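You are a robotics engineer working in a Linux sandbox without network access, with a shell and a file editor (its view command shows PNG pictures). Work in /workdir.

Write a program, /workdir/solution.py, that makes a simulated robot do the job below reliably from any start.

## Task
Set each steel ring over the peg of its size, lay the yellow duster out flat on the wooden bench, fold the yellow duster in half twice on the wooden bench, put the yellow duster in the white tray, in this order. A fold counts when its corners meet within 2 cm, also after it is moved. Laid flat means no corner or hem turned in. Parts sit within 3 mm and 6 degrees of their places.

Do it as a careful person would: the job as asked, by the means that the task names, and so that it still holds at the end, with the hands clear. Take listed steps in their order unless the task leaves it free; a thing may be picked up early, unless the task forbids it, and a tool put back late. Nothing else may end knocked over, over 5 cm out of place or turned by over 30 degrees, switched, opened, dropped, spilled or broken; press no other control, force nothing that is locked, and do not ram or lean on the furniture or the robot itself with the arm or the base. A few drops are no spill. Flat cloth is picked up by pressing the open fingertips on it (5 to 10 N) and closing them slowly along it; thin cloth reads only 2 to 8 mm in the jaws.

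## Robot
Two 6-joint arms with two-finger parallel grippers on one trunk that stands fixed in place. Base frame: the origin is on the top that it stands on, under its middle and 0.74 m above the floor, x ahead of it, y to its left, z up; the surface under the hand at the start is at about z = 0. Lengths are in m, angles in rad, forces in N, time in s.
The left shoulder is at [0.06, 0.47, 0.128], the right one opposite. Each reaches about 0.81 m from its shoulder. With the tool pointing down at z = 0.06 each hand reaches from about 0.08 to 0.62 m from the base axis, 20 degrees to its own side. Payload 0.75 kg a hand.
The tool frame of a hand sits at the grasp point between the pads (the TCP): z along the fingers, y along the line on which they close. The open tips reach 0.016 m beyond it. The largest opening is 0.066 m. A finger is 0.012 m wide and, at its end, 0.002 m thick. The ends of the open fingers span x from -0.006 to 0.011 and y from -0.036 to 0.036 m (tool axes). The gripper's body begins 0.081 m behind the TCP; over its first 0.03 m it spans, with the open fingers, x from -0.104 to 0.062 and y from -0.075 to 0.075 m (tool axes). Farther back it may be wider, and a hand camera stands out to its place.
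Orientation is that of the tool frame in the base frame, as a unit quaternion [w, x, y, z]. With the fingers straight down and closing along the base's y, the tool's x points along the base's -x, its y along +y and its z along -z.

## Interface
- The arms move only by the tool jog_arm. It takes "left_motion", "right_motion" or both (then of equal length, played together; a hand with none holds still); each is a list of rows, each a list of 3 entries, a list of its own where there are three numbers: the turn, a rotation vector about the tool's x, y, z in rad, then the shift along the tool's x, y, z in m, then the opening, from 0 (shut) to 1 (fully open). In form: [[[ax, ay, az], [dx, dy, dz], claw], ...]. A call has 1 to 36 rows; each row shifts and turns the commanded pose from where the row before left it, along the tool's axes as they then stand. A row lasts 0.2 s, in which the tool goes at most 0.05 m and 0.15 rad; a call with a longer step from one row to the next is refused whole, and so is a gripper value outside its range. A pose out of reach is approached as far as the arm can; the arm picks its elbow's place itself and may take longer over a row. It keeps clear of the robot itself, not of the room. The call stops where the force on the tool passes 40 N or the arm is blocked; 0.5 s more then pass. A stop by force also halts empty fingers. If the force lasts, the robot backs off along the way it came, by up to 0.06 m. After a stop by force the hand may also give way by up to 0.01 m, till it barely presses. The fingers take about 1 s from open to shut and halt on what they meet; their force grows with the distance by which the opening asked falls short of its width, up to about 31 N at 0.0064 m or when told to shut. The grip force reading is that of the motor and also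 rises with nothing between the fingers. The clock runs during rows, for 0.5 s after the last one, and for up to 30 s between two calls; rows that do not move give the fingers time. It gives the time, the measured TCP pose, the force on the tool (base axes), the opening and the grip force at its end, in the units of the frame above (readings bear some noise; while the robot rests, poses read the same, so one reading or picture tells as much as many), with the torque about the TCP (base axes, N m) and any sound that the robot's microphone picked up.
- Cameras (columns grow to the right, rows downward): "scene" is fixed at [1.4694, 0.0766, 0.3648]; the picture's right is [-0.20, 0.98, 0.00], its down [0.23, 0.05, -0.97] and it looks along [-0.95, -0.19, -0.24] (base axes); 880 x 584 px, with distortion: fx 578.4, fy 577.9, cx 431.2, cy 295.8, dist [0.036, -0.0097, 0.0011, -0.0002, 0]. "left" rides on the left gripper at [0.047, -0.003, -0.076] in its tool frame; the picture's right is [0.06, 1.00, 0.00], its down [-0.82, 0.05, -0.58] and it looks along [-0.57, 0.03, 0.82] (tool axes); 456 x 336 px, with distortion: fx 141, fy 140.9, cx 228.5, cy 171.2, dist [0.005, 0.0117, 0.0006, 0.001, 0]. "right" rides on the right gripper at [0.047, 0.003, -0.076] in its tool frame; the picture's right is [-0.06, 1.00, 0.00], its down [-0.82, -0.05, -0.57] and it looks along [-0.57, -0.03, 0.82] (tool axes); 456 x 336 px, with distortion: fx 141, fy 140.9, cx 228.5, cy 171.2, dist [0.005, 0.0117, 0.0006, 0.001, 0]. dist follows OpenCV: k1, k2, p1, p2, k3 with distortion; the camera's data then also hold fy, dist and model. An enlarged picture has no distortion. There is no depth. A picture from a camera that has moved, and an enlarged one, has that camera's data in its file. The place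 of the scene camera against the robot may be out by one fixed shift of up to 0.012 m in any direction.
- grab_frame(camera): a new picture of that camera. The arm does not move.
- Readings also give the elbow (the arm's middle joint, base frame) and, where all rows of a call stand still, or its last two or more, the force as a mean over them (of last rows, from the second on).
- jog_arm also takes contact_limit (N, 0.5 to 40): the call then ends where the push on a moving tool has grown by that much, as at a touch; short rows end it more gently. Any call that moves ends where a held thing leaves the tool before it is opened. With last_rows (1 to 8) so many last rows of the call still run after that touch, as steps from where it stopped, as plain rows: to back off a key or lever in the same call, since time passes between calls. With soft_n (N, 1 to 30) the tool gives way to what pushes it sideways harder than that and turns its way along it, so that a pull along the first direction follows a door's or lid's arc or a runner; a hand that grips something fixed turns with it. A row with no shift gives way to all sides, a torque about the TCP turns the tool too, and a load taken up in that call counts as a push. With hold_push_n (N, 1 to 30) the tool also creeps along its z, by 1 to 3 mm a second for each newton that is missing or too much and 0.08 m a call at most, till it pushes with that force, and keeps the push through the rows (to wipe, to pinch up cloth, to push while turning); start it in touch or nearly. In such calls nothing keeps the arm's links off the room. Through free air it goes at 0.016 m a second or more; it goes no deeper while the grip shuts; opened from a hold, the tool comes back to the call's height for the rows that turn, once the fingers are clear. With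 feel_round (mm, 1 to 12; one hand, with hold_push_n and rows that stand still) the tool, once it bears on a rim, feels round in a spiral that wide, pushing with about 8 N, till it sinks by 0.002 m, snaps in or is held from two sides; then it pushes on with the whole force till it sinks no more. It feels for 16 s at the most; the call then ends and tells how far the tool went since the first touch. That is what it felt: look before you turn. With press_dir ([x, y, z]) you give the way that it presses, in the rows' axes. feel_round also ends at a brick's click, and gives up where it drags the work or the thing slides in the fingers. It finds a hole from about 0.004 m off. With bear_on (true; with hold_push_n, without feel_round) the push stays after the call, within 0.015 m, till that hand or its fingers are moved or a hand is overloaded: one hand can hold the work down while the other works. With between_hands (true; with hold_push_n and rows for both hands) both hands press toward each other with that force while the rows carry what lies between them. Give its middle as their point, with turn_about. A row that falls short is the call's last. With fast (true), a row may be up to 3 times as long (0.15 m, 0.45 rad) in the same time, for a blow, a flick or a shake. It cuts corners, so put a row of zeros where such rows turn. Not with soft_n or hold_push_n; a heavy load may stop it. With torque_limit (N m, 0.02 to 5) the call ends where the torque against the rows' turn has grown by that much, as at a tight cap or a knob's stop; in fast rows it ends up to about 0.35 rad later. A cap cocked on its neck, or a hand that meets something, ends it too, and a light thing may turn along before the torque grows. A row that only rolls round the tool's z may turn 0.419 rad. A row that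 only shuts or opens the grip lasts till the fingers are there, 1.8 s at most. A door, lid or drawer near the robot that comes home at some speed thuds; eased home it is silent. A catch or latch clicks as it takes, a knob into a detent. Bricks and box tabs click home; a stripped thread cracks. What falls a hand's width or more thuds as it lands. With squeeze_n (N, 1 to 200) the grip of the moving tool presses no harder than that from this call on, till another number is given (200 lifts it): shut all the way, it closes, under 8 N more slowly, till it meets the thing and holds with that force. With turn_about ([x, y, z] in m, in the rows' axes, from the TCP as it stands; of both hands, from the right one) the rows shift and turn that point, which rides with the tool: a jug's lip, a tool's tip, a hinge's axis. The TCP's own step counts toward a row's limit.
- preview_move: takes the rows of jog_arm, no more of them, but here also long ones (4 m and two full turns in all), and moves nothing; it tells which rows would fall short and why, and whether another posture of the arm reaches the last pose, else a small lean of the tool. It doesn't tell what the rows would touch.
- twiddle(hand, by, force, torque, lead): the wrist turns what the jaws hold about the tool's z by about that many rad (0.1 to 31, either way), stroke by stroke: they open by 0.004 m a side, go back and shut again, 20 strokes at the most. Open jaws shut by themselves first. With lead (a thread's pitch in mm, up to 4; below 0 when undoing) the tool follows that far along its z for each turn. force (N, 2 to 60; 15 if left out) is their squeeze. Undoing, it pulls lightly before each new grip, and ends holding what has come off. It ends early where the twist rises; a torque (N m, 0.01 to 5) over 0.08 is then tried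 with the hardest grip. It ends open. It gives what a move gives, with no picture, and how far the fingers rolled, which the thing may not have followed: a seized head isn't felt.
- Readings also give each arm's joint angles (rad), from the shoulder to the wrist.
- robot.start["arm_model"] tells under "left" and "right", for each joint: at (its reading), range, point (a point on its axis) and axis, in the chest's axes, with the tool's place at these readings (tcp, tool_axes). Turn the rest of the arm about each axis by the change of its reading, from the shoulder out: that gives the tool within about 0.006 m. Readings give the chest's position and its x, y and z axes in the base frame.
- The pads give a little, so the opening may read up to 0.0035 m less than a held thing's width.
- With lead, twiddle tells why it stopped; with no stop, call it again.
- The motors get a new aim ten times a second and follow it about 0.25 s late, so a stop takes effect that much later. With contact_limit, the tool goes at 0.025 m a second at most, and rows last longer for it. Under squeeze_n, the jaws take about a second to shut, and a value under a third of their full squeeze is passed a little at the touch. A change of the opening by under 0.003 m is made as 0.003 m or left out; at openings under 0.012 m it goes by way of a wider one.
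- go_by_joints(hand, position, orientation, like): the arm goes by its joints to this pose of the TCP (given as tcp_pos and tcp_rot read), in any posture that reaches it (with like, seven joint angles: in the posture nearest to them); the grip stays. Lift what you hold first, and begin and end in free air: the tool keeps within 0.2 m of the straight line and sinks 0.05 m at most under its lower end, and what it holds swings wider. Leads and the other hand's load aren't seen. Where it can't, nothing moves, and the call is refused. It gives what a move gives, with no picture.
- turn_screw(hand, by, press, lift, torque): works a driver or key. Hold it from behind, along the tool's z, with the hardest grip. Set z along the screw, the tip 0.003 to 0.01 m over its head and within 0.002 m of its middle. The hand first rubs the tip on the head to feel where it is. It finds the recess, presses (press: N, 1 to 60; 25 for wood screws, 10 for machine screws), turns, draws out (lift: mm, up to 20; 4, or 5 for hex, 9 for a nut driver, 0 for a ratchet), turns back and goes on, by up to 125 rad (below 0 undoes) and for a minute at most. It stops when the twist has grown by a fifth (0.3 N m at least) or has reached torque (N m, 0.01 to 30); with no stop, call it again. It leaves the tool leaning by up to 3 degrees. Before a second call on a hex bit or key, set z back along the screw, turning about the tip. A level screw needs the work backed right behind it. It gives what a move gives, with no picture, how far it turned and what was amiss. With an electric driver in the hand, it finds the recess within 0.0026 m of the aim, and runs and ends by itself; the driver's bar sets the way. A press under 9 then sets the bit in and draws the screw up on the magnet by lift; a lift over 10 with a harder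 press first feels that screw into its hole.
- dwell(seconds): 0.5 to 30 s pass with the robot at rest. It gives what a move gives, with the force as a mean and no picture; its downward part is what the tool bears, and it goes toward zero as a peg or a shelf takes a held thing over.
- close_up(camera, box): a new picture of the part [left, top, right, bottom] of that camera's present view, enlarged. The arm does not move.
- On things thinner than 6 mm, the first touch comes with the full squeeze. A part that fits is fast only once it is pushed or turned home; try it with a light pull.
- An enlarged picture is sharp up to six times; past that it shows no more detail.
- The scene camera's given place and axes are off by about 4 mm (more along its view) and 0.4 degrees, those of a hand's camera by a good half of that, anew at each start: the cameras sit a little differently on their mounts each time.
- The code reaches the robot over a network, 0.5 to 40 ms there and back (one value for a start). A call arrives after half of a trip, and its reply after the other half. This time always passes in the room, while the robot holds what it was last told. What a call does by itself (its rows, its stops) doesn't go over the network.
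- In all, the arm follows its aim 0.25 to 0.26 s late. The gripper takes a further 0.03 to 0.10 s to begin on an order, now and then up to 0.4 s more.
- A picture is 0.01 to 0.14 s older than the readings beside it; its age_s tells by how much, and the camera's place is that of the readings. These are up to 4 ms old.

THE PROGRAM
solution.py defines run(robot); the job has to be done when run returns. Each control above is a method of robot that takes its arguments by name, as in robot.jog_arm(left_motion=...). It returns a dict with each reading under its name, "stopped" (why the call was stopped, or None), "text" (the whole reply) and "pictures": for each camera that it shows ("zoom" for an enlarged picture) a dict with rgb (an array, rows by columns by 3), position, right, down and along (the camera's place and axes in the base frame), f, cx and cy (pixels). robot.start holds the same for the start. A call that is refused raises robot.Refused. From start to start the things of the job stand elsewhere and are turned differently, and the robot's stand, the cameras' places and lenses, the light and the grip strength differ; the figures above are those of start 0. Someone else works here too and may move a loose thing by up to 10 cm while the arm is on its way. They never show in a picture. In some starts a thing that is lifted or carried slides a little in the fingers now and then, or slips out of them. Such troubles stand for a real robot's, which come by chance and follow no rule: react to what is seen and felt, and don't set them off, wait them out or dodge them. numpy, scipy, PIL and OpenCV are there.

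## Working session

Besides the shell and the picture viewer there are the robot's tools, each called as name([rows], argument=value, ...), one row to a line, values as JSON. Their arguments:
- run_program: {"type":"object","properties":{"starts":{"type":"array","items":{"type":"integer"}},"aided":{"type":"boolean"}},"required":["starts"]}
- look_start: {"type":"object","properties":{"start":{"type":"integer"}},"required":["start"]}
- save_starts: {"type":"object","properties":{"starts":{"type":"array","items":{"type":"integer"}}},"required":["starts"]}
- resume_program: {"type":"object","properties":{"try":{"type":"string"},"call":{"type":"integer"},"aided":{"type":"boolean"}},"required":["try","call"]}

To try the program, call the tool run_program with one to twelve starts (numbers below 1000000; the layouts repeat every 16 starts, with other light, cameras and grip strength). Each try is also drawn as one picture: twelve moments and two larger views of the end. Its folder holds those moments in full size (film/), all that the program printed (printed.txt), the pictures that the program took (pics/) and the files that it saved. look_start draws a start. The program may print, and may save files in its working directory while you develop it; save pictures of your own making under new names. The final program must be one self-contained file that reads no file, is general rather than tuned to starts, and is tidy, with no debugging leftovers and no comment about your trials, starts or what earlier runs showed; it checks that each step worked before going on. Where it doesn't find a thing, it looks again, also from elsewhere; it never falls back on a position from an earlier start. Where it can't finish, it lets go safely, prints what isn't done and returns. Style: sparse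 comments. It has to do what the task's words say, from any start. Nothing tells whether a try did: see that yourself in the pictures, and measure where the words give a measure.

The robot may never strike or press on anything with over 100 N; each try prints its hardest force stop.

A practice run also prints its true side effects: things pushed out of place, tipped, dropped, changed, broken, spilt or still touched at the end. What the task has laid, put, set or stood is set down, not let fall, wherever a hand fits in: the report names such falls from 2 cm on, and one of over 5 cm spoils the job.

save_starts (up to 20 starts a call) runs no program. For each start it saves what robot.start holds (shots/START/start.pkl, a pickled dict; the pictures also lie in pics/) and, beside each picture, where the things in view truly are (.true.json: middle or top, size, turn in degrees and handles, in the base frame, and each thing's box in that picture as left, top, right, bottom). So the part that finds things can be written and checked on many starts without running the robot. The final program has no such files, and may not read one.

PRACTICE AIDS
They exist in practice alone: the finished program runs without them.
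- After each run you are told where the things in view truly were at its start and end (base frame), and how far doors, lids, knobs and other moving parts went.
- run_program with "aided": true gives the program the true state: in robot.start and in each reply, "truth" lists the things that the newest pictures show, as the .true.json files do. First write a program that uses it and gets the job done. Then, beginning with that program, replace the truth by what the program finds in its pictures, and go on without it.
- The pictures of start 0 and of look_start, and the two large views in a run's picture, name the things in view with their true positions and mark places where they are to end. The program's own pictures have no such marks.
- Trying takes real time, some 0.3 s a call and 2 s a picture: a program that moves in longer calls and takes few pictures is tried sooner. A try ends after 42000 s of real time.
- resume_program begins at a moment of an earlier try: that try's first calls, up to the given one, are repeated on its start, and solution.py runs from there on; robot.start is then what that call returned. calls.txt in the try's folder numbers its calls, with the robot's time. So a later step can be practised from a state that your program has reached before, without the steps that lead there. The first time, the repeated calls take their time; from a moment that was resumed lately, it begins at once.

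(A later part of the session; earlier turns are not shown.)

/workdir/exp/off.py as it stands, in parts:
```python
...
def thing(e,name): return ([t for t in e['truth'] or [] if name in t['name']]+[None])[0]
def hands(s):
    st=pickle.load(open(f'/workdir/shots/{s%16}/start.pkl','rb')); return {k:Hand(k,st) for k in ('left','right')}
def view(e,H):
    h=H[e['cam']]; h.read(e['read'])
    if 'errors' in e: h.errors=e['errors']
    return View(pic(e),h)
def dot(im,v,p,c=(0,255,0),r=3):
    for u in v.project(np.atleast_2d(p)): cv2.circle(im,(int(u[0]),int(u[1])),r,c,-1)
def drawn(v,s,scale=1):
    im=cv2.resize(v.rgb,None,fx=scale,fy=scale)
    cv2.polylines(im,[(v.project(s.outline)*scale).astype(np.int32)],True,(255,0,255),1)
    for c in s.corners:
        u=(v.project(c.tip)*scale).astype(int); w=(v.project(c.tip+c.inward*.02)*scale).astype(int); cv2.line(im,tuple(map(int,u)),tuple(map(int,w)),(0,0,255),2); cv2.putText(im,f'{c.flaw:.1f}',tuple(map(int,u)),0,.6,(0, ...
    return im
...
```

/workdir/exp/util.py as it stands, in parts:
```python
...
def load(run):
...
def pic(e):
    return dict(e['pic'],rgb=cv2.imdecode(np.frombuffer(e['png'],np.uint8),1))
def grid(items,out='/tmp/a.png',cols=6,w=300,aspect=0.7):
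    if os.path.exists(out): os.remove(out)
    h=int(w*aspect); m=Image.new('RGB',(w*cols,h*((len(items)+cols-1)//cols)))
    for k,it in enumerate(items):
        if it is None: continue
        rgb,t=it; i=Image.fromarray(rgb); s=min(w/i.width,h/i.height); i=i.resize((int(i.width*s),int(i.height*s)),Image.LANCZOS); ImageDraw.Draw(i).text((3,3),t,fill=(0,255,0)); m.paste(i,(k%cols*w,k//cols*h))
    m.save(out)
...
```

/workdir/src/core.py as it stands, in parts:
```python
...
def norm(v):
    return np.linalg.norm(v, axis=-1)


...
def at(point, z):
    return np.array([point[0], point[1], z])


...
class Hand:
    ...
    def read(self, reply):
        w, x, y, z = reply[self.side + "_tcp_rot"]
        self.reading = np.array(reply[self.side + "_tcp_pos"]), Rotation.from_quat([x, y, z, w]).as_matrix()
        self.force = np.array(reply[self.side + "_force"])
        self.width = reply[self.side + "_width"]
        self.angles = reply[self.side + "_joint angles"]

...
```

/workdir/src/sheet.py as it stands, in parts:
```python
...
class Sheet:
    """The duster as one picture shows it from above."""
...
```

```bash
cd /workdir && for s in 32 33 36 37 39 42 45; do echo "== $s $(grep -m1 '^V ' runs/016_start$s/log.txt | cut -c45-160)"; grep -E "^(SHEET|DUSTER sheet)" runs/016_start$s/log.txt | sed -n 3,10p | sed 's/ all .*//; s/DUSTER sheet/   /' | cut -c1-200; done
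```

```text
== 32  'share': 1.0, 'release': 'lean', 'run': 0.2, 'speed': 0.18, 'aside': 0.04, 'stow': 0.042}
SHEET t=390 folds 0 area 0.900 True box [287. 294.] sides [248. 295. 288. 263.] flaws [6.0, 0.7, 9.0, 1.7]
    open 0.89 top 0.025 own [[408, -88, 1], [434, 199, 4], [153, 210, 8], [155, -36, 21]] sides [288 281 246 259] diag [392 365]
SHEET t=460 folds 0 area 0.518 False box [199. 358.] sides [196. 358. 194. 347.] flaws [5.6, 9.0, 9.0, 2.7]
    open 0.54 top 0.02 own [[136, -99, 10], [343, 75, 3], [174, 285, 19], [291, 120, 1]] sides [271 270 203 268] diag [386  69]
SHEET t=518 folds 0 area 0.492 False box [194. 360.] sides [185. 360. 194. 358.] flaws [6.8, 9.0, 9.0, 9.0]
    open 0.53 top 0.028 own [[165, -112, 25], [334, 92, 9], [141, 288, 11], [299, 111, 6]] sides [265 275 237 261] diag [401  40]
SHEET t=541 folds 0 area 0.192 True box [149. 175.] sides [149. 170. 137. 161.] flaws [9.0, 9.0, 5.2, 3.8]
    open 0.21 top 0.053 own [[254, 145, 10], [257, 277, 2], [284, 200, 10], [200, 277, 4]] sides [132  82 114 143] diag [63 57]
== 33  'share': 0.5, 'release': 'lean', 'run': 0.2, 'speed': 0.18, 'aside': 0.07, 'stow': 0.054}
SHEET t=323 folds 0 area 1.010 True box [299. 294.] sides [287. 285. 293. 294.] flaws [1.3, 1.4, 2.6, 9.0]
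    open 0.97 top 0.009 own [[160, -62, 1], [160, 220, 9], [435, 240, 1], [443, -47, 1]] sides [282 276 287 283] diag [408 389]
SHEET t=352 folds 0 area 1.023 True box [298. 296.] sides [294. 287. 287. 293.] flaws [9.0, 1.1, 2.1, 2.7]
    open 0.99 top 0.014 own [[448, -48, 1], [435, 242, 1], [154, 224, 14], [171, -45, 10]] sides [290 282 270 277] diag [401 390]
SHEET t=387 folds 0 area 1.021 True box [297. 297.] sides [294. 290. 295. 291.] flaws [2.3, 9.0, 2.1, 9.0]
    open 0.99 top 0.01 own [[154, -60, 3], [158, 217, 9], [436, 234, 1], [433, -40, 1]] sides [277 279 274 280] diag [407 376]
SHEET t=451 folds 0 area 0.519 False box [206. 348.] sides [203. 348. 206. 348.] flaws [5.4, 9.0, 9.0, 9.0]
    open 0.55 top 0.029 own [[164, -103, 10], [362, 88, 1], [164, 300, 8], [328, 116, 2]] sides [275 290 247 274] diag [403  44]
== 36  'share': 1.0, 'release': 'plain', 'run': 0.2, 'speed': 0.1, 'aside': 0.07, 'stow': 0.042}
SHEET t=338 folds 0 area 0.914 True box [290. 292.] sides [246. 289. 292. 266.] flaws [6.8, 1.1, 1.3, 1.1]
    open 0.91 top 0.023 own [[169, -49, 15], [413, -73, 1], [444, 218, 1], [152, 217, 1]] sides [246 293 292 267] diag [384 390]
SHEET t=368 folds 0 area 0.962 True box [291. 293.] sides [290. 289. 279. 259.] flaws [9.0, 2.5, 1.0, 7.4]
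    open 0.95 top 0.021 own [[428, -67, 5], [156, -47, 9], [166, 201, 21], [428, 221, 1]] sides [273 248 264 288] diag [375 382]
SHEET t=401 folds 0 area 0.987 True box [291. 293.] sides [282. 286. 285. 283.] flaws [1.3, 9.0, 2.5, 1.4]
    open 0.97 top 0.01 own [[159, -56, 10], [421, -46, 1], [444, 229, 1], [157, 230, 1]] sides [262 276 287 286] diag [403 382]
SHEET t=433 folds 0 area 0.985 True box [290. 293.] sides [286. 286. 276. 277.] flaws [2.1, 9.0, 2.5, 6.2]
    open 0.99 top 0.015 own [[149, -59, 15], [420, -47, 1], [436, 225, 1], [157, 220, 1]] sides [272 272 279 279] diag [404 375]
== 37  'share': 0.5, 'release': 'plain', 'run': 0.2, 'speed': 0.1, 'aside': 0.0, 'stow': 0.054}
SHEET t=547 folds 0 area 0.954 True box [285. 301.] sides [282. 284. 283. 299.] flaws [1.2, 1.0, 1.8, 9.0]
    open 0.95 top 0.011 own [[156, -53, 5], [438, -17, 1], [408, 272, 1], [153, 207, 11]] sides [284 291 263 260] diag [411 363]
SHEET t=588 folds 0 area 0.981 True box [289. 295.] sides [269. 293. 284. 284.] flaws [3.0, 1.5, 9.0, 3.0]
    open 0.97 top 0.013 own [[431, -66, 1], [158, -42, 11], [153, 231, 13], [426, 209, 1]] sides [274 273 274 275] diag [407 367]
SHEET t=622 folds 0 area 0.976 True box [291. 297.] sides [290. 294. 286. 294.] flaws [4.0, 9.0, 2.0, 9.0]
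    open 0.95 top 0.02 own [[158, -56, 20], [153, 205, 9], [432, 240, 10], [426, -40, 1]] sides [261 281 280 269] diag [403 367]
SHEET t=681 folds 0 area 0.489 False box [187. 358.] sides [167. 358. 182. 357.] flaws [2.6, 9.0, 9.0, 5.2]
    open 0.5 top 0.022 own [[158, -103, 18], [307, 70, 8], [147, 245, 1], [301, 127, 1]] sides [229 237 194 271] diag [349  58]
== 39  'share': 0.5, 'release': 'wipe', 'run': 0.14, 'speed': 0.1, 'aside': 0.07, 'stow': 0.042}
SHEET t=278 folds 0 area 1.010 True box [294. 295.] sides [292. 287. 283. 287.] flaws [3.0, 0.4, 1.9, 2.0]
    open 0.98 top 0.01 own [[438, -60, 3], [150, -53, 5], [149, 232, 3], [433, 228, 7]] sides [288 285 284 288] diag [411 399]
SHEET t=306 folds 1 area 0.516 True box [150. 303.] sides [149. 306. 144. 294.] flaws [1.5, 2.4, 1.0, 1.4]
    open 0.5 top 0.014 own [[155, -59, 10], [163, -60, 1], [145, 229, 1], [142, 224, 3]] sides [ 12 290   6 283] diag [288 285]
SHEET t=353 folds 2 area 0.264 True box [153. 153.] sides [154. 150. 142. 150.] flaws [2.1, 1.8, 1.5, 3.2]
    open 0.26 top 0.018 own [[145, 241, 2], [149, 232, 18], [146, 227, 1], [143, 222, 2]] sides [19 18  6 19] diag [14 20]
SHEET t=390 folds 2 area 0.243 True box [155. 188.] sides [155. 172. 128. 188.] flaws [9.0, 1.7, 9.0, 2.5]
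    open 0.23 top 0.048 own [[521, 420, 9], [516, 415, 15], [552, 328, 10], [567, 348, 6]] sides [ 9 94 25 85] diag [97 85]
== 42  'share': 0.5, 'release': 'lean', 'run': 0.2, 'speed': 0.18, 'aside': 0.04, 'stow': 0.054}
SHEET t=908 folds 0 area 1.003 True box [295. 296.] sides [275. 294. 289. 282.] flaws [4.6, 1.4, 0.6, 3.1]
    open 0.96 top 0.025 own [[156, -47, 25], [421, -58, 1], [437, 235, 4], [144, 228, 3]] sides [266 293 293 276] diag [399 398]
SHEET t=950 folds 0 area 1.023 True box [296. 302.] sides [286. 292. 288. 282.] flaws [2.9, 2.2, 2.6, 1.7]
    open 0.98 top 0.009 own [[435, -68, 1], [154, -58, 9], [145, 228, 4], [436, 217, 5]] sides [281 286 291 285] diag [414 394]
SHEET t=988 folds 1 area 0.534 True box [157. 302.] sides [145. 302. 148. 290.] flaws [3.4, 1.1, 1.1, 9.0]
    open 0.53 top 0.018 own [[140, -53, 1], [162, -53, 3], [146, 234, 1], [140, 217, 16]] sides [ 22 287  23 270] diag [287 271]
SHEET t=1018 folds 2 area 0.274 True box [161. 163.] sides [156. 128. 150. 150.] flaws [4.7, 4.2, 1.4, 2.7]
    open 0.28 top 0.04 own [[124, 256, 1], [134, 223, 22], [147, 237, 1], [135, 219, 4]] sides [40 28 22 39] diag [30 18]
== 45  'share': 1.0, 'release': 'lean', 'run': 0.14, 'speed': 0.18, 'aside': 0.07, 'stow': 0.054}
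SHEET t=283 folds 0 area 0.975 True box [290. 293.] sides [280. 290. 288. 286.] flaws [3.9, 1.7, 1.7, 9.0]
    open 0.96 top 0.02 own [[145, -48, 13], [424, -54, 1], [439, 236, 1], [158, 218, 10]] sides [279 290 282 266] diag [409 381]
SHEET t=313 folds 0 area 1.013 True box [300. 297.] sides [296. 291. 288. 292.] flaws [9.0, 2.7, 2.4, 1.9]
    open 0.99 top 0.01 own [[425, -84, 1], [149, -56, 9], [148, 223, 1], [433, 204, 1]] sides [278 279 286 288] diag [413 385]
SHEET t=341 folds 0 area 1.012 True box [295. 298.] sides [292. 293. 272. 291.] flaws [1.8, 9.0, 1.7, 3.5]
    open 0.98 top 0.011 own [[147, -53, 10], [425, -47, 7], [434, 233, 3], [159, 224, 10]] sides [278 280 275 277] diag [405 380]
SHEET t=416 folds 0 area 0.992 True box [293. 299.] sides [293. 292. 294. 292.] flaws [2.4, 9.0, 2.7, 9.0]
    open 0.96 top 0.013 own [[139, -59, 6], [423, -23, 7], [407, 251, 1], [138, 207, 13]] sides [286 275 273 266] diag [410 366]
```

```bash
cd /workdir && cat exp/util.py && cat > /tmp/g.py <<'E'
exec(open('/workdir/exp/off.py').read())
items=[]
for s in (32,33,36,37,42,45):
    L=[e for e in load(f'/workdir/runs/016_start{s}') if e['tag']=='over0']
    seen=[];
    for e in L:
        T=thing(e,'yellow duster')
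        if T and T['lies_open']>0.8: seen.append((pic(e)['rgb'][10:330,40:420].copy(),f"{s} t={e['t']:.0f} n{e['n']} {T['lies_open']}"))
    items+= (seen+[None]*3)[:3]
grid(items,cols=6,w=330,aspect=0.84)
E
python3 /tmp/g.py
```

```text
import pickle, cv2, numpy as np, sys, glob, os
from PIL import Image, ImageDraw
def load(run):
    if not run.startswith('/'): run='/workdir/runs/'+run
    L=[]
    with open(run+'/log.pkl','rb') as f:
        while True:
            try: e=pickle.load(f)
            except Exception: break
            L.append(e)
    return L
def pic(e):
    return dict(e['pic'],rgb=cv2.imdecode(np.frombuffer(e['png'],np.uint8),1))
def grid(items,out='/tmp/a.png',cols=6,w=300,aspect=0.7):
    if os.path.exists(out): os.remove(out)
    h=int(w*aspect); m=Image.new('RGB',(w*cols,h*((len(items)+cols-1)//cols)))
    for k,it in enumerate(items):
        if it is None: continue
        rgb,t=it; i=Image.fromarray(rgb); s=min(w/i.width,h/i.height); i=i.resize((int(i.width*s),int(i.height*s)),Image.LANCZOS); ImageDraw.Draw(i).text((3,3),t,fill=(0,255,0)); m.paste(i,(k%cols*w,k//cols*h))
    m.save(out)
if __name__=='__main__':
    # util.py cols w tagregex runs...
    import re
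    cols,w,rx=int(sys.argv[1]),int(sys.argv[2]),sys.argv[3]; items=[]
    for r in sys.argv[4:]:
        r=os.path.basename(r.rstrip('/'))
        row=[(pic(e)['rgb'],f"{r.split('start')[-1]}:{e['n']} {e['tag']}") for e in load(r) if re.search(rx,e['tag']+'#'+str(e['n'])+'#'+e['cam'])]
        items+=row+([None]*(-len(row)%cols) if len(row)>cols//2 else [])
    grid(items,cols=cols,w=w)
```

View /tmp/a.png

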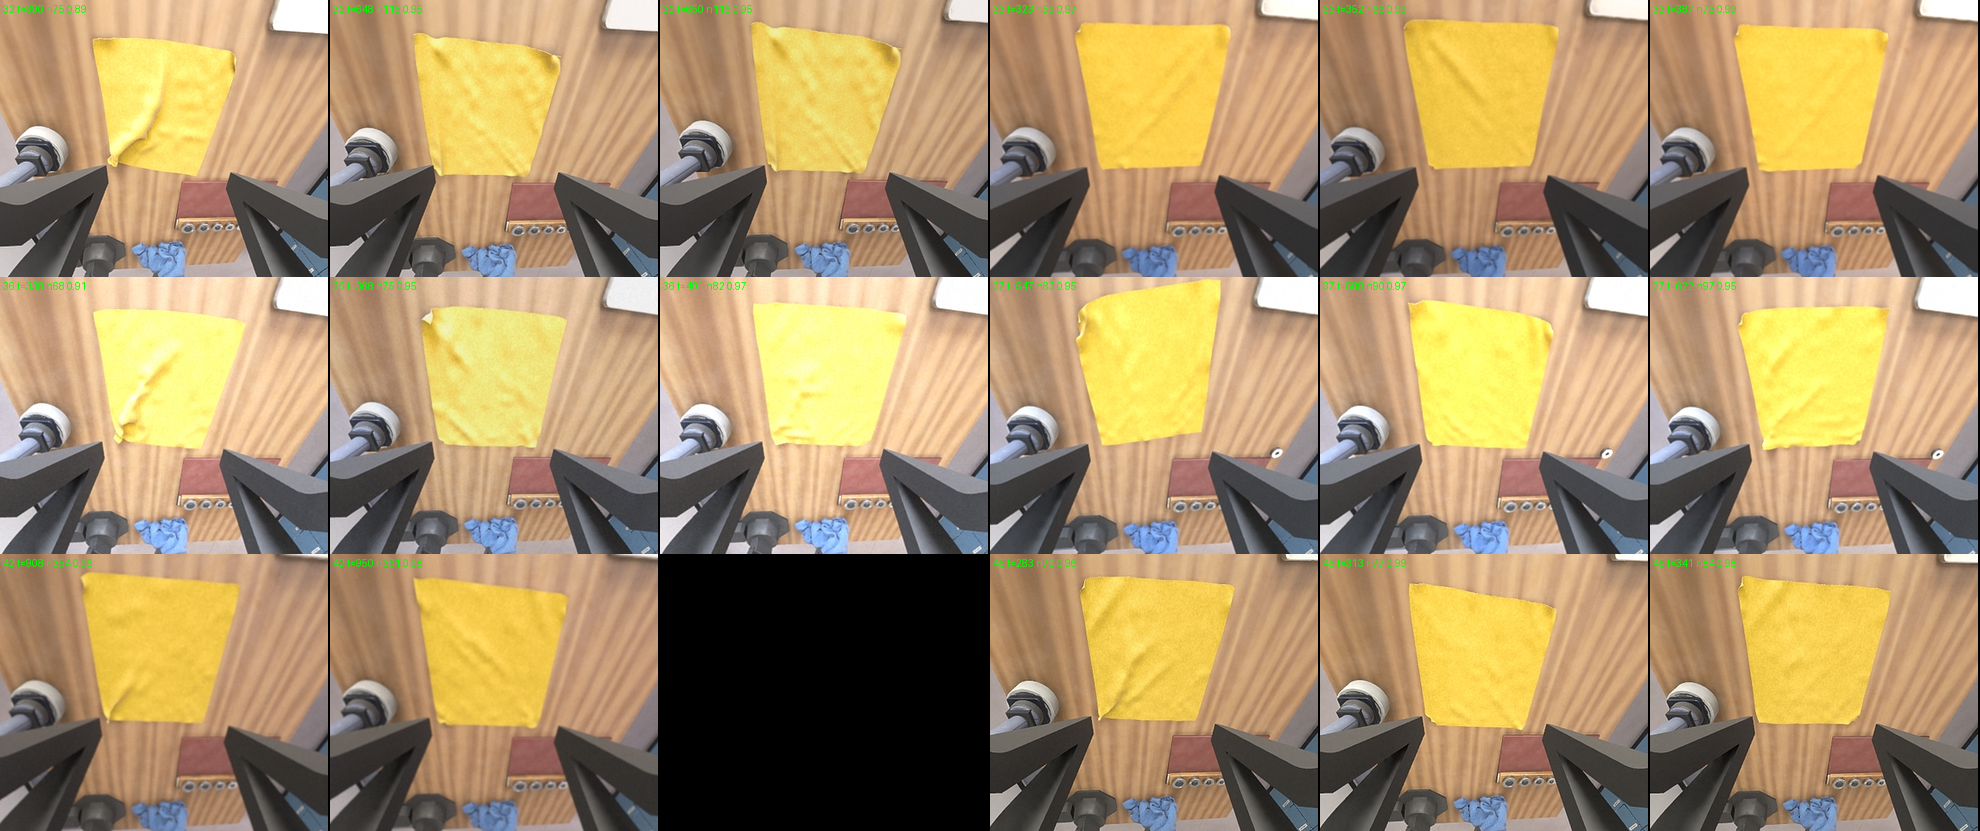

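```bash
cd /workdir && python3 - <<'E'
import sys; sys.path.insert(0,'exp')
from util import *
L=[e for e in load('016_start39') if 185<e['t']<391]
print(len(L))
grid([(pic(e)['rgb'],f"{e['n']} {e['tag']} {e['cam'][0]} {e['t']:.0f}") for e in L],cols=8,w=250,aspect=.72)
E
```

```text
39
```

View /tmp/a.png

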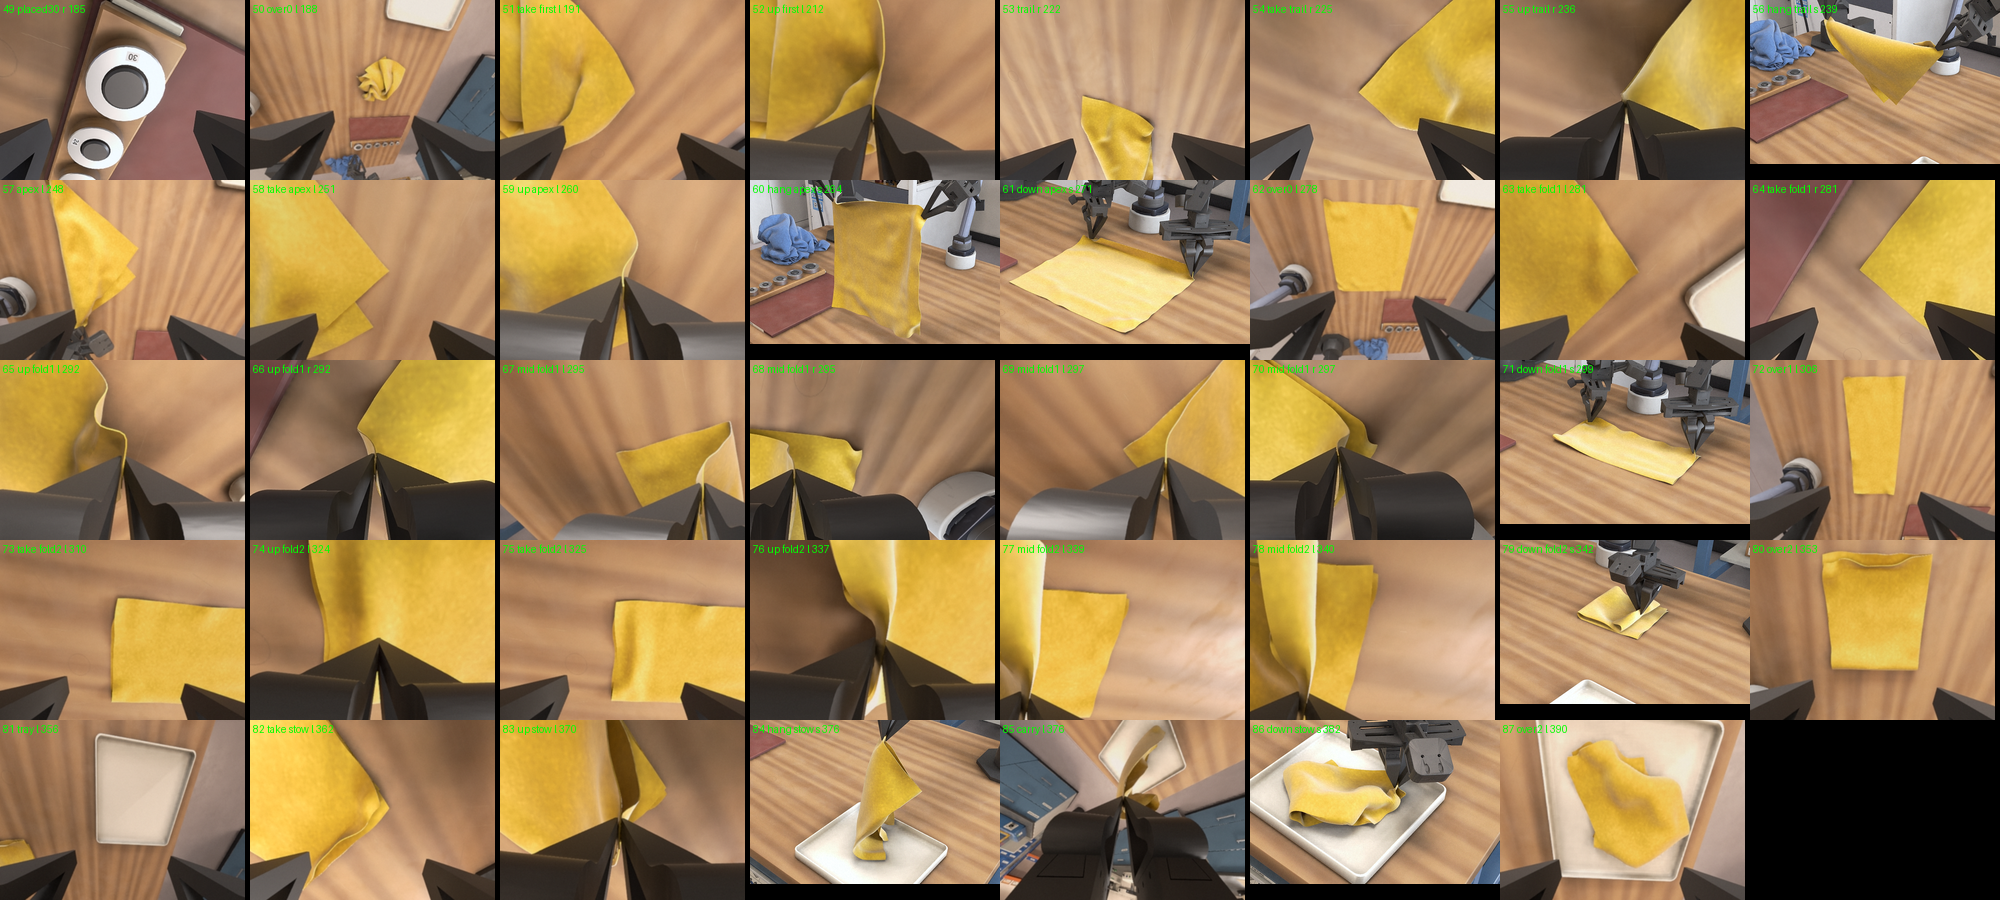

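```bash
cd /workdir && python3 - <<'E'
import sys; sys.path.insert(0,'exp')
from util import *
L=[e for e in load('016_start42') if 945<e['t']<1160]
print(len(L))
grid([(pic(e)['rgb'],f"{e['n']} {e['tag']} {e['cam'][0]} {e['t']:.0f}") for e in L][:40],cols=8,w=250,aspect=.72)
E
grep -E "^(PINCH|DOWN|TIP|DUSTER down|   corners|   tray)" runs/016_start39/log.txt | sed -n 1,50p | cut -c1-170
```

```text
43
TIP take first left [584. 121.] moved [-1. -2.] in -152 flaw 2.0 [1.2 0.2 0.  0.6 0.  0. ]
PINCH first left 33 off [-0.1  1.1 -1.3] F 6.5 w 1.7 OK
   corners from tips [[-71, -119, -38], [-151, -15, -37], [-122, 13, -31], [5, -19, -32]]
TIP take trail right [333.  80.] moved [0. 1.] in 119 flaw 0.9 [0.1 0.2 0.  0.7 0.  0. ]
PINCH trail right 33 off [-0.9 -1.2  1.8] F 7.6 w 1.4 OK
   corners from tips [[-96, 107, -34], [6, -1, 5], [-109, 190, -34], [-66, 274, -15]]
TIP take apex left [333. 133.] moved [ 0. -1.] in -168 flaw 0.7 [0.1 0.2 0.  0.4 0.  0. ]
PINCH apex left 33 off [ 2.2 -0.4 -1.2] F 6.6 w 1.4 OK
   corners from tips [[44, -61, -34], [-113, -209, -2], [7, 10, 16], [-121, 74, -26]]
DOWN apex left [ 1.5  0.9 -0.3] [ 0.2 -1.3  3. ] w 1.4
DOWN apex right [ 1.9 -1.  -0.5] [-1.4 -6.   0.9] w 1.4
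DUSTER down apex open 0.89 top 0.028 own [[439, -60, 3], [175, -44, 17], [181, 223, 25], [432, 228, 7]] sides [265 267 252 288] diag [384 374]
TIP take fold1 left [426. 228.] moved [ 1. -1.] in -137 flaw 1.3 [0.2 0.3 0.  0.8 0.  0. ]
TIP take fold1 right [432. -59.] moved [-2. -1.] in 135 flaw 0.5 [0.  0.  0.  0.5 0.  0. ]
PINCH fold1 left 33 off [-0.2  2.1 -1.7] F 8.2 w 1.7 OK
   corners from tips [[5, -252, 8], [-232, -264, -28], [-240, 20, -32], [9, 0, 20]]
PINCH fold1 right 33 off [ 1.1 -0.4  1.2] F 7.3 w 1.2 OK
   corners from tips [[2, -6, 14], [-235, -18, -22], [-243, 266, -26], [6, 246, 26]]
TIP mid fold1 left [142. 231.] moved [-7. -3.] in -43 flaw 1.4 [0.2 0.4 0.  0.8 0.  0. ]
TIP mid fold1 right [140. -56.] moved [19.  8.] in 35 flaw 4.8 [1.7 0.8 0.  2.3 0.  0. ]
TIP mid fold1 left [135. 228.] moved [ 1. -5.] in -18 flaw 10.3 [3.1 2.2 2.  3.  0.  0. ]
TIP mid fold1 right [159. -48.] None
DOWN fold1 left [-0.8  0.4 -0.4] [ 1.4 -0.2  2.4] w 1.4
DOWN fold1 right [ 0.  -4.5 -4. ] [-0.5 -5.3  1.9] w 1.2
DUSTER down fold1 open 0.5 top 0.029 own [[187, -44, 24], [170, -55, 6], [144, 229, 2], [154, 212, 29]] sides [ 27 285  33 258] diag [277 268]
TIP take fold2 left [147. -66.] moved [-0.  5.] in 43 flaw 1.7 [0.7 0.3 0.  0.8 0.  0. ]
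PINCH fold2 left 40 off [ 2.6 -1.   1.9] F 6.6 w 0.0 FAIL
   corners from tips [[-58, -38, -25], [-54, -38, -33], [-72, 247, -33], [-75, 242, -31]]
TIP take fold2 left [147. -61.] moved [3. 4.] in 46 flaw 2.6 [0.6 0.3 0.  1.7 0.  0. ]
PINCH fold2 left 45 off [1.9 0.4 0.4] F 10.6 w 3.4 OK
   corners from tips [[-57, -26, 14], [-45, -28, 6], [-71, 237, -31], [-74, 231, -29]]
TIP mid fold2 left [135. 228.] moved [ 4. -1.] in -40 flaw 1.7 [0.1 0.3 0.6 0.8 0.  0. ]
TIP mid fold2 left [139. 227.] moved [-1. -3.] in -42 flaw 1.7 [0.2 0.3 0.6 0.6 0.  0. ]
DOWN fold2 left [ 0.7 -0.2 -0.7] [-0.3 -1.   3. ] w 3.4
DUSTER down fold2 open 0.24 top 0.029 own [[150, 181, 21], [161, 176, 16], [146, 227, 1], [143, 222, 4]] sides [13 55  7 45] diag [50 51]
   tray 1.45 [0.5875 0.3556 0.022 ] 0
TIP take stow left [139. 243.] moved [-3. -1.] in -42 flaw 3.0 [0.3 0.4 0.  2.3 0.  0. ]
PINCH stow left 42 off [ 1.3 -0.7  2.4] F 12.2 w 1.9 OK
   corners from tips [[6, 0, 8], [8, 4, 16], [-22, 13, -46], [-24, 8, -45]]
   tray 0.14 [0.523  0.1291 0.022 ] -45
DOWN stow left [-3.5 -0.3 -0.1] [-1.8 -0.3 -3. ] w 1.9
DUSTER down stow open 0.22 top 0.052 own [[536, 409, 27], [540, 412, 35], [551, 329, 10], [567, 349, 6]] sides [ 9 87 26 71] diag [83 74]
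TIP take first left [509. 409.] moved [-3.  4.] in -20 flaw 2.9 [0.8 0.5 0.1 1.4 0.  0. ]
PINCH first left 33 off [1.  0.8 2.9] F 6.6 w 1.7 OK
   corners from tips [[-24, 20, -37], [8, 6, 16], [1, -69, -34], [16, -50, -39]]
TIP take trail right [152.  97.] moved [ 0. -2.] in 55 flaw 2.5 [0.1 0.3 0.  2.2 0.  0. ]
PINCH trail right 33 off [-0.2  0.2  0.8] F 7.4 w 2.2 OK
   corners from tips [[129, 135, -31], [77, 299, 23], [148, 125, -32], [28, -15, -16]]
TIP take apex left [337. 100.] moved [-0. -1.] in -173 flaw 1.4 [0.1 0.3 0.2 0.8 0.  0. ]
PINCH apex left 33 off [-1.5  0.5 -1.2] F 8.7 w 1.4 OK
```

View /tmp/a.png

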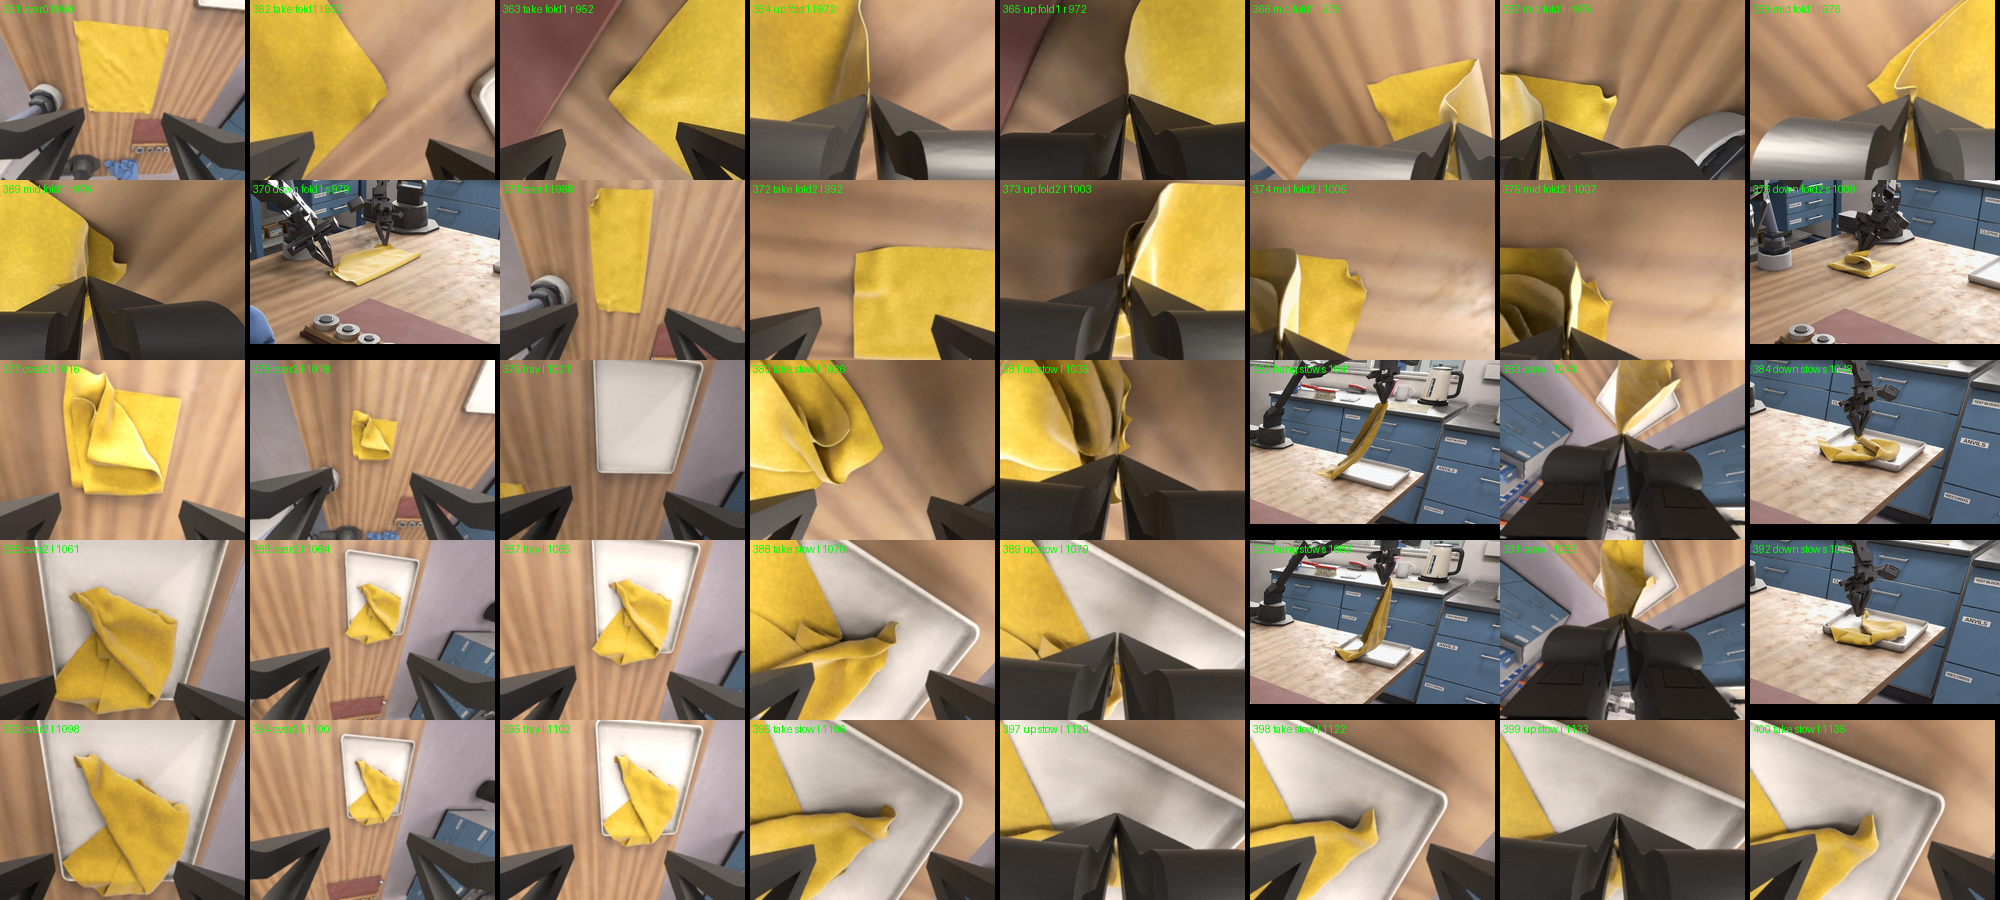

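```bash
cd /workdir && cat > /tmp/g.py <<'E'
import sys; sys.path.insert(0,'exp')
from util import *
items=[]
for s in map(int,sys.argv[1:]):
    L=load(f'016_start{s}'); i=[k for k,e in enumerate(L) if e['tag']=='over0'][0]
    R=[]
    for e in L[i:]:
        if e['tag']=='over0' and any(x['tag']=='apex' for x in R): R.append(e); break
        if R and R[-1]['tag'].startswith('up') and e['tag'].startswith('take') and R[-1]['tag'][3:]==e['tag'][5:]: R=R[:-2]
        if e['tag']=='over0': R=[]
        R.append(e)
    R=[e for e in R if e['tag'] not in('down apex',)]
    items+=([(pic(e)['rgb'],f"{s}:{e['n']} {e['tag']} {e['t']:.0f}") for e in R]+[None]*12)[:12]
grid(items,cols=12,w=166,aspect=.8)
E
python3 /tmp/g.py 32 33 34 35 36 37 38 39 41 42 45 46
```

```text
(no output)
```

View /tmp/a.png

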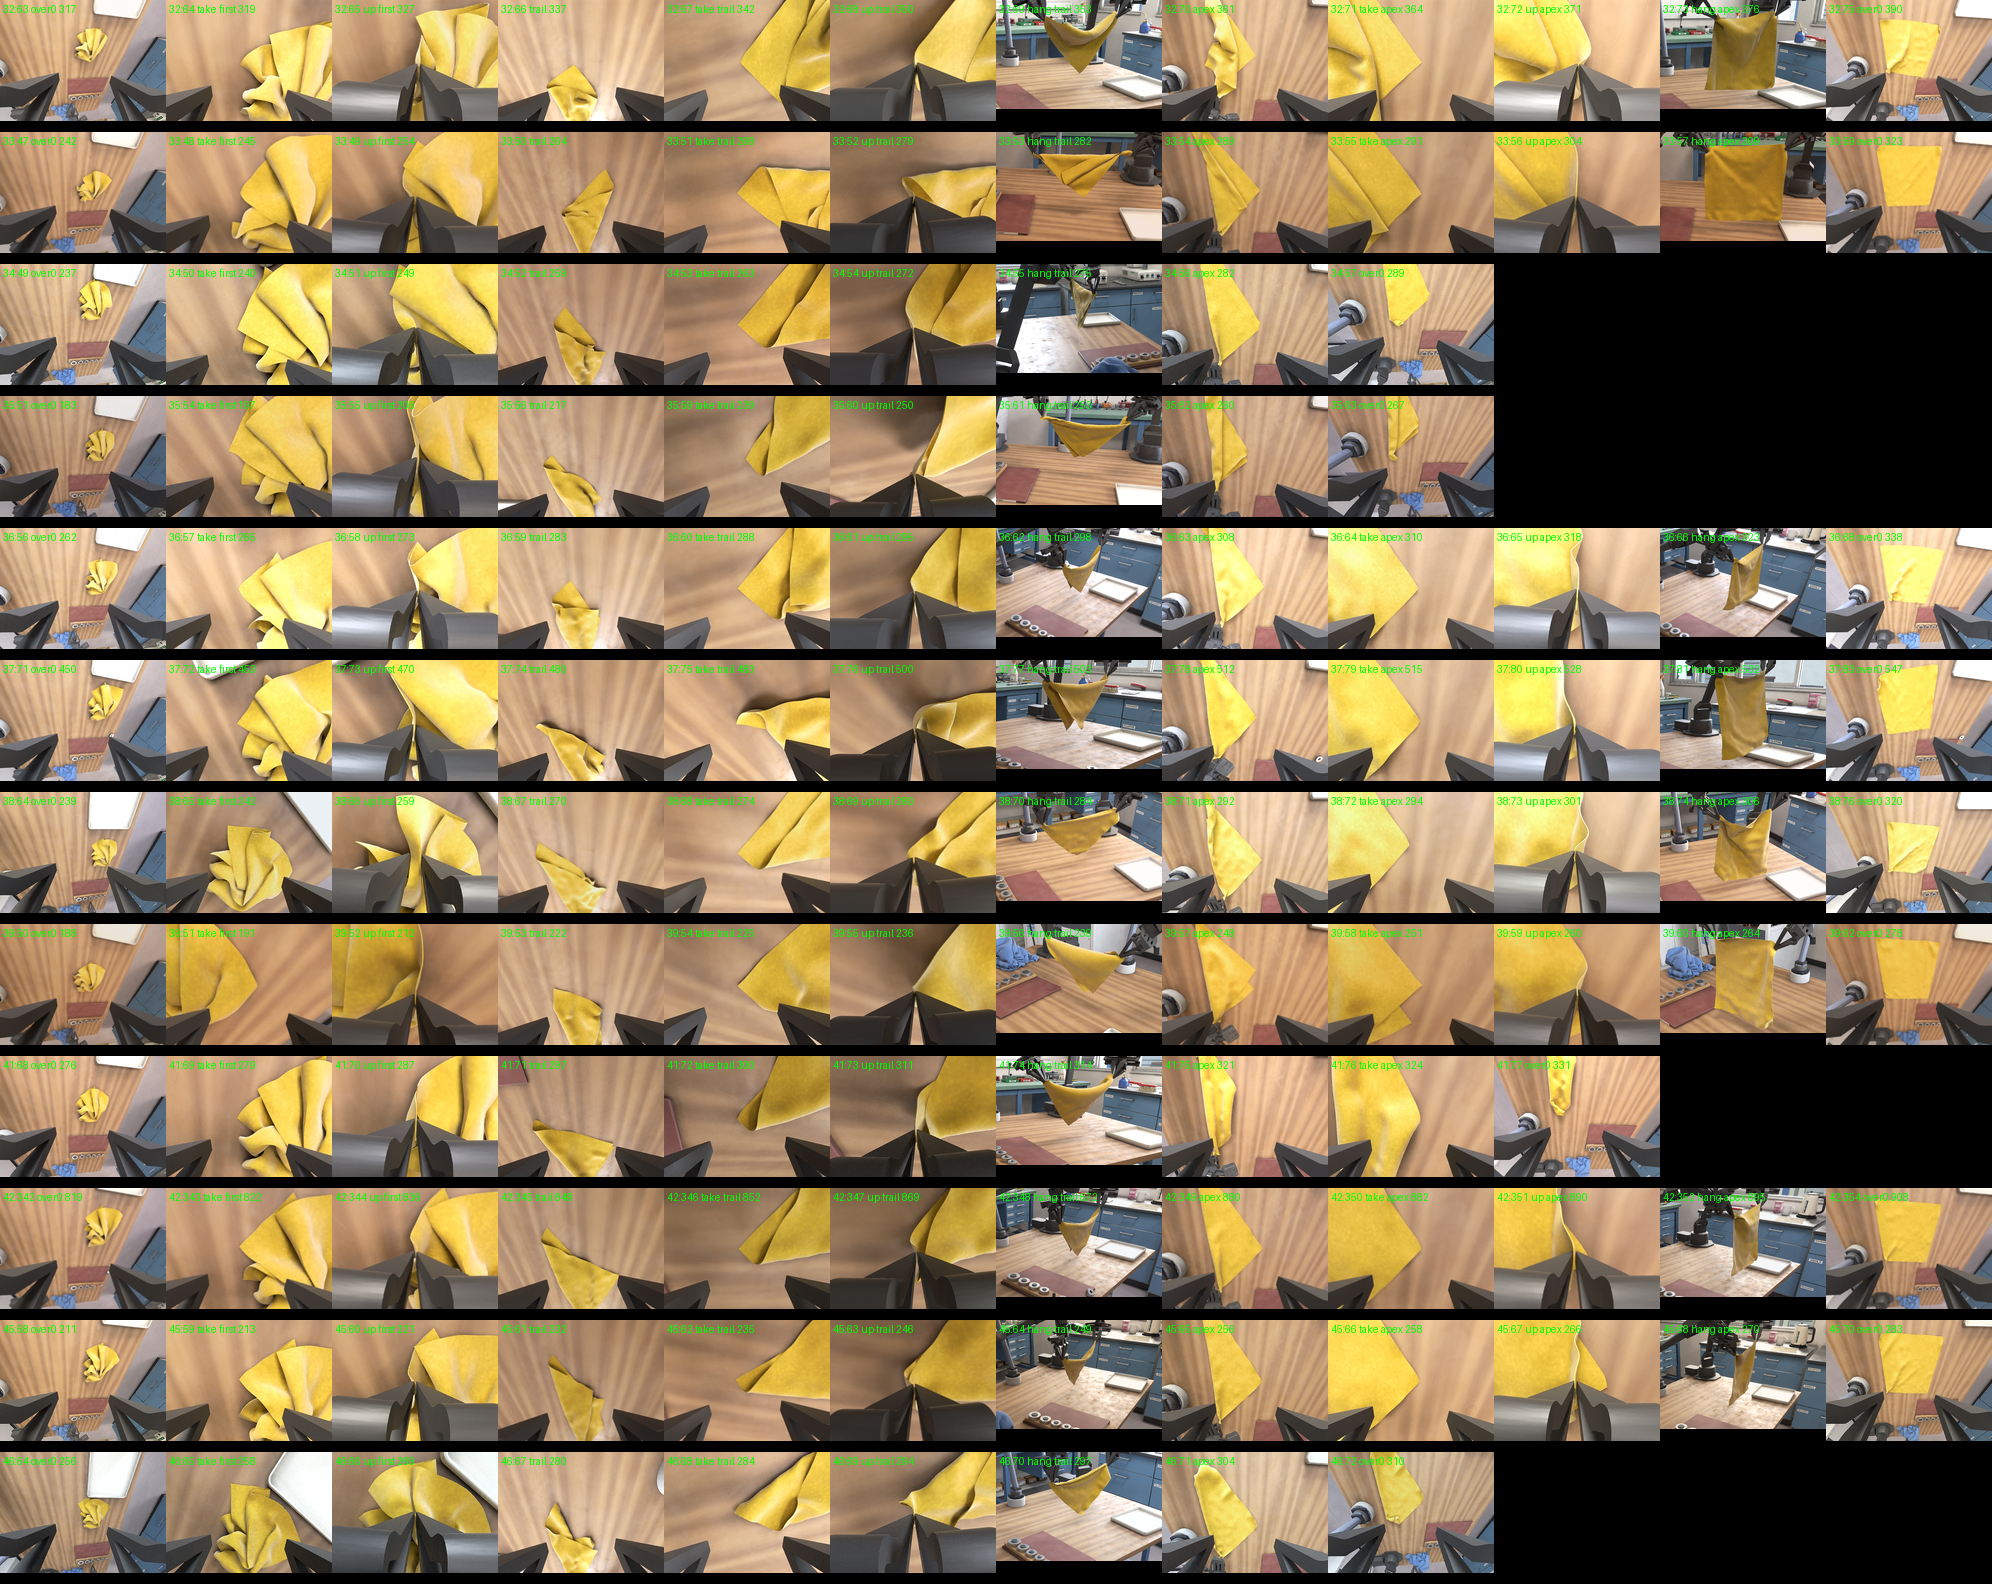

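```bash
cd /workdir && cat > /tmp/g.py <<'E'
exec(open('/workdir/exp/off.py').read())
items=[]
for s in (32,33,34,35,36,37,39,41,45,46):
    L=load(f'016_start{s}'); H=hands(s)
    for k,e in enumerate(L):
        if e['tag']=='apex' and (k+1<len(L) and L[k+1]['tag']!='take apex'):
            v=view(e,H); sh=Sheet(v,np.array([.3,.085+.1*(s==41),0]),.25); T=thing(e,'yellow duster')
            im=drawn(v,sh); dot(im,v,np.array(T['own_corners']),(255,0,0),3)
            R=H['right']; R.read(e['read']); 
            items.append((im[:,80:380].copy(),f"{s}:{e['n']} "+' '.join(f'{norm(c.tip-at(R.tips,0)):.2f}' for c in sh.corners)))
print(len(items))
grid(items[:28],cols=7,w=280,aspect=1.1)
E
python3 /tmp/g.py
```

```text
29
```

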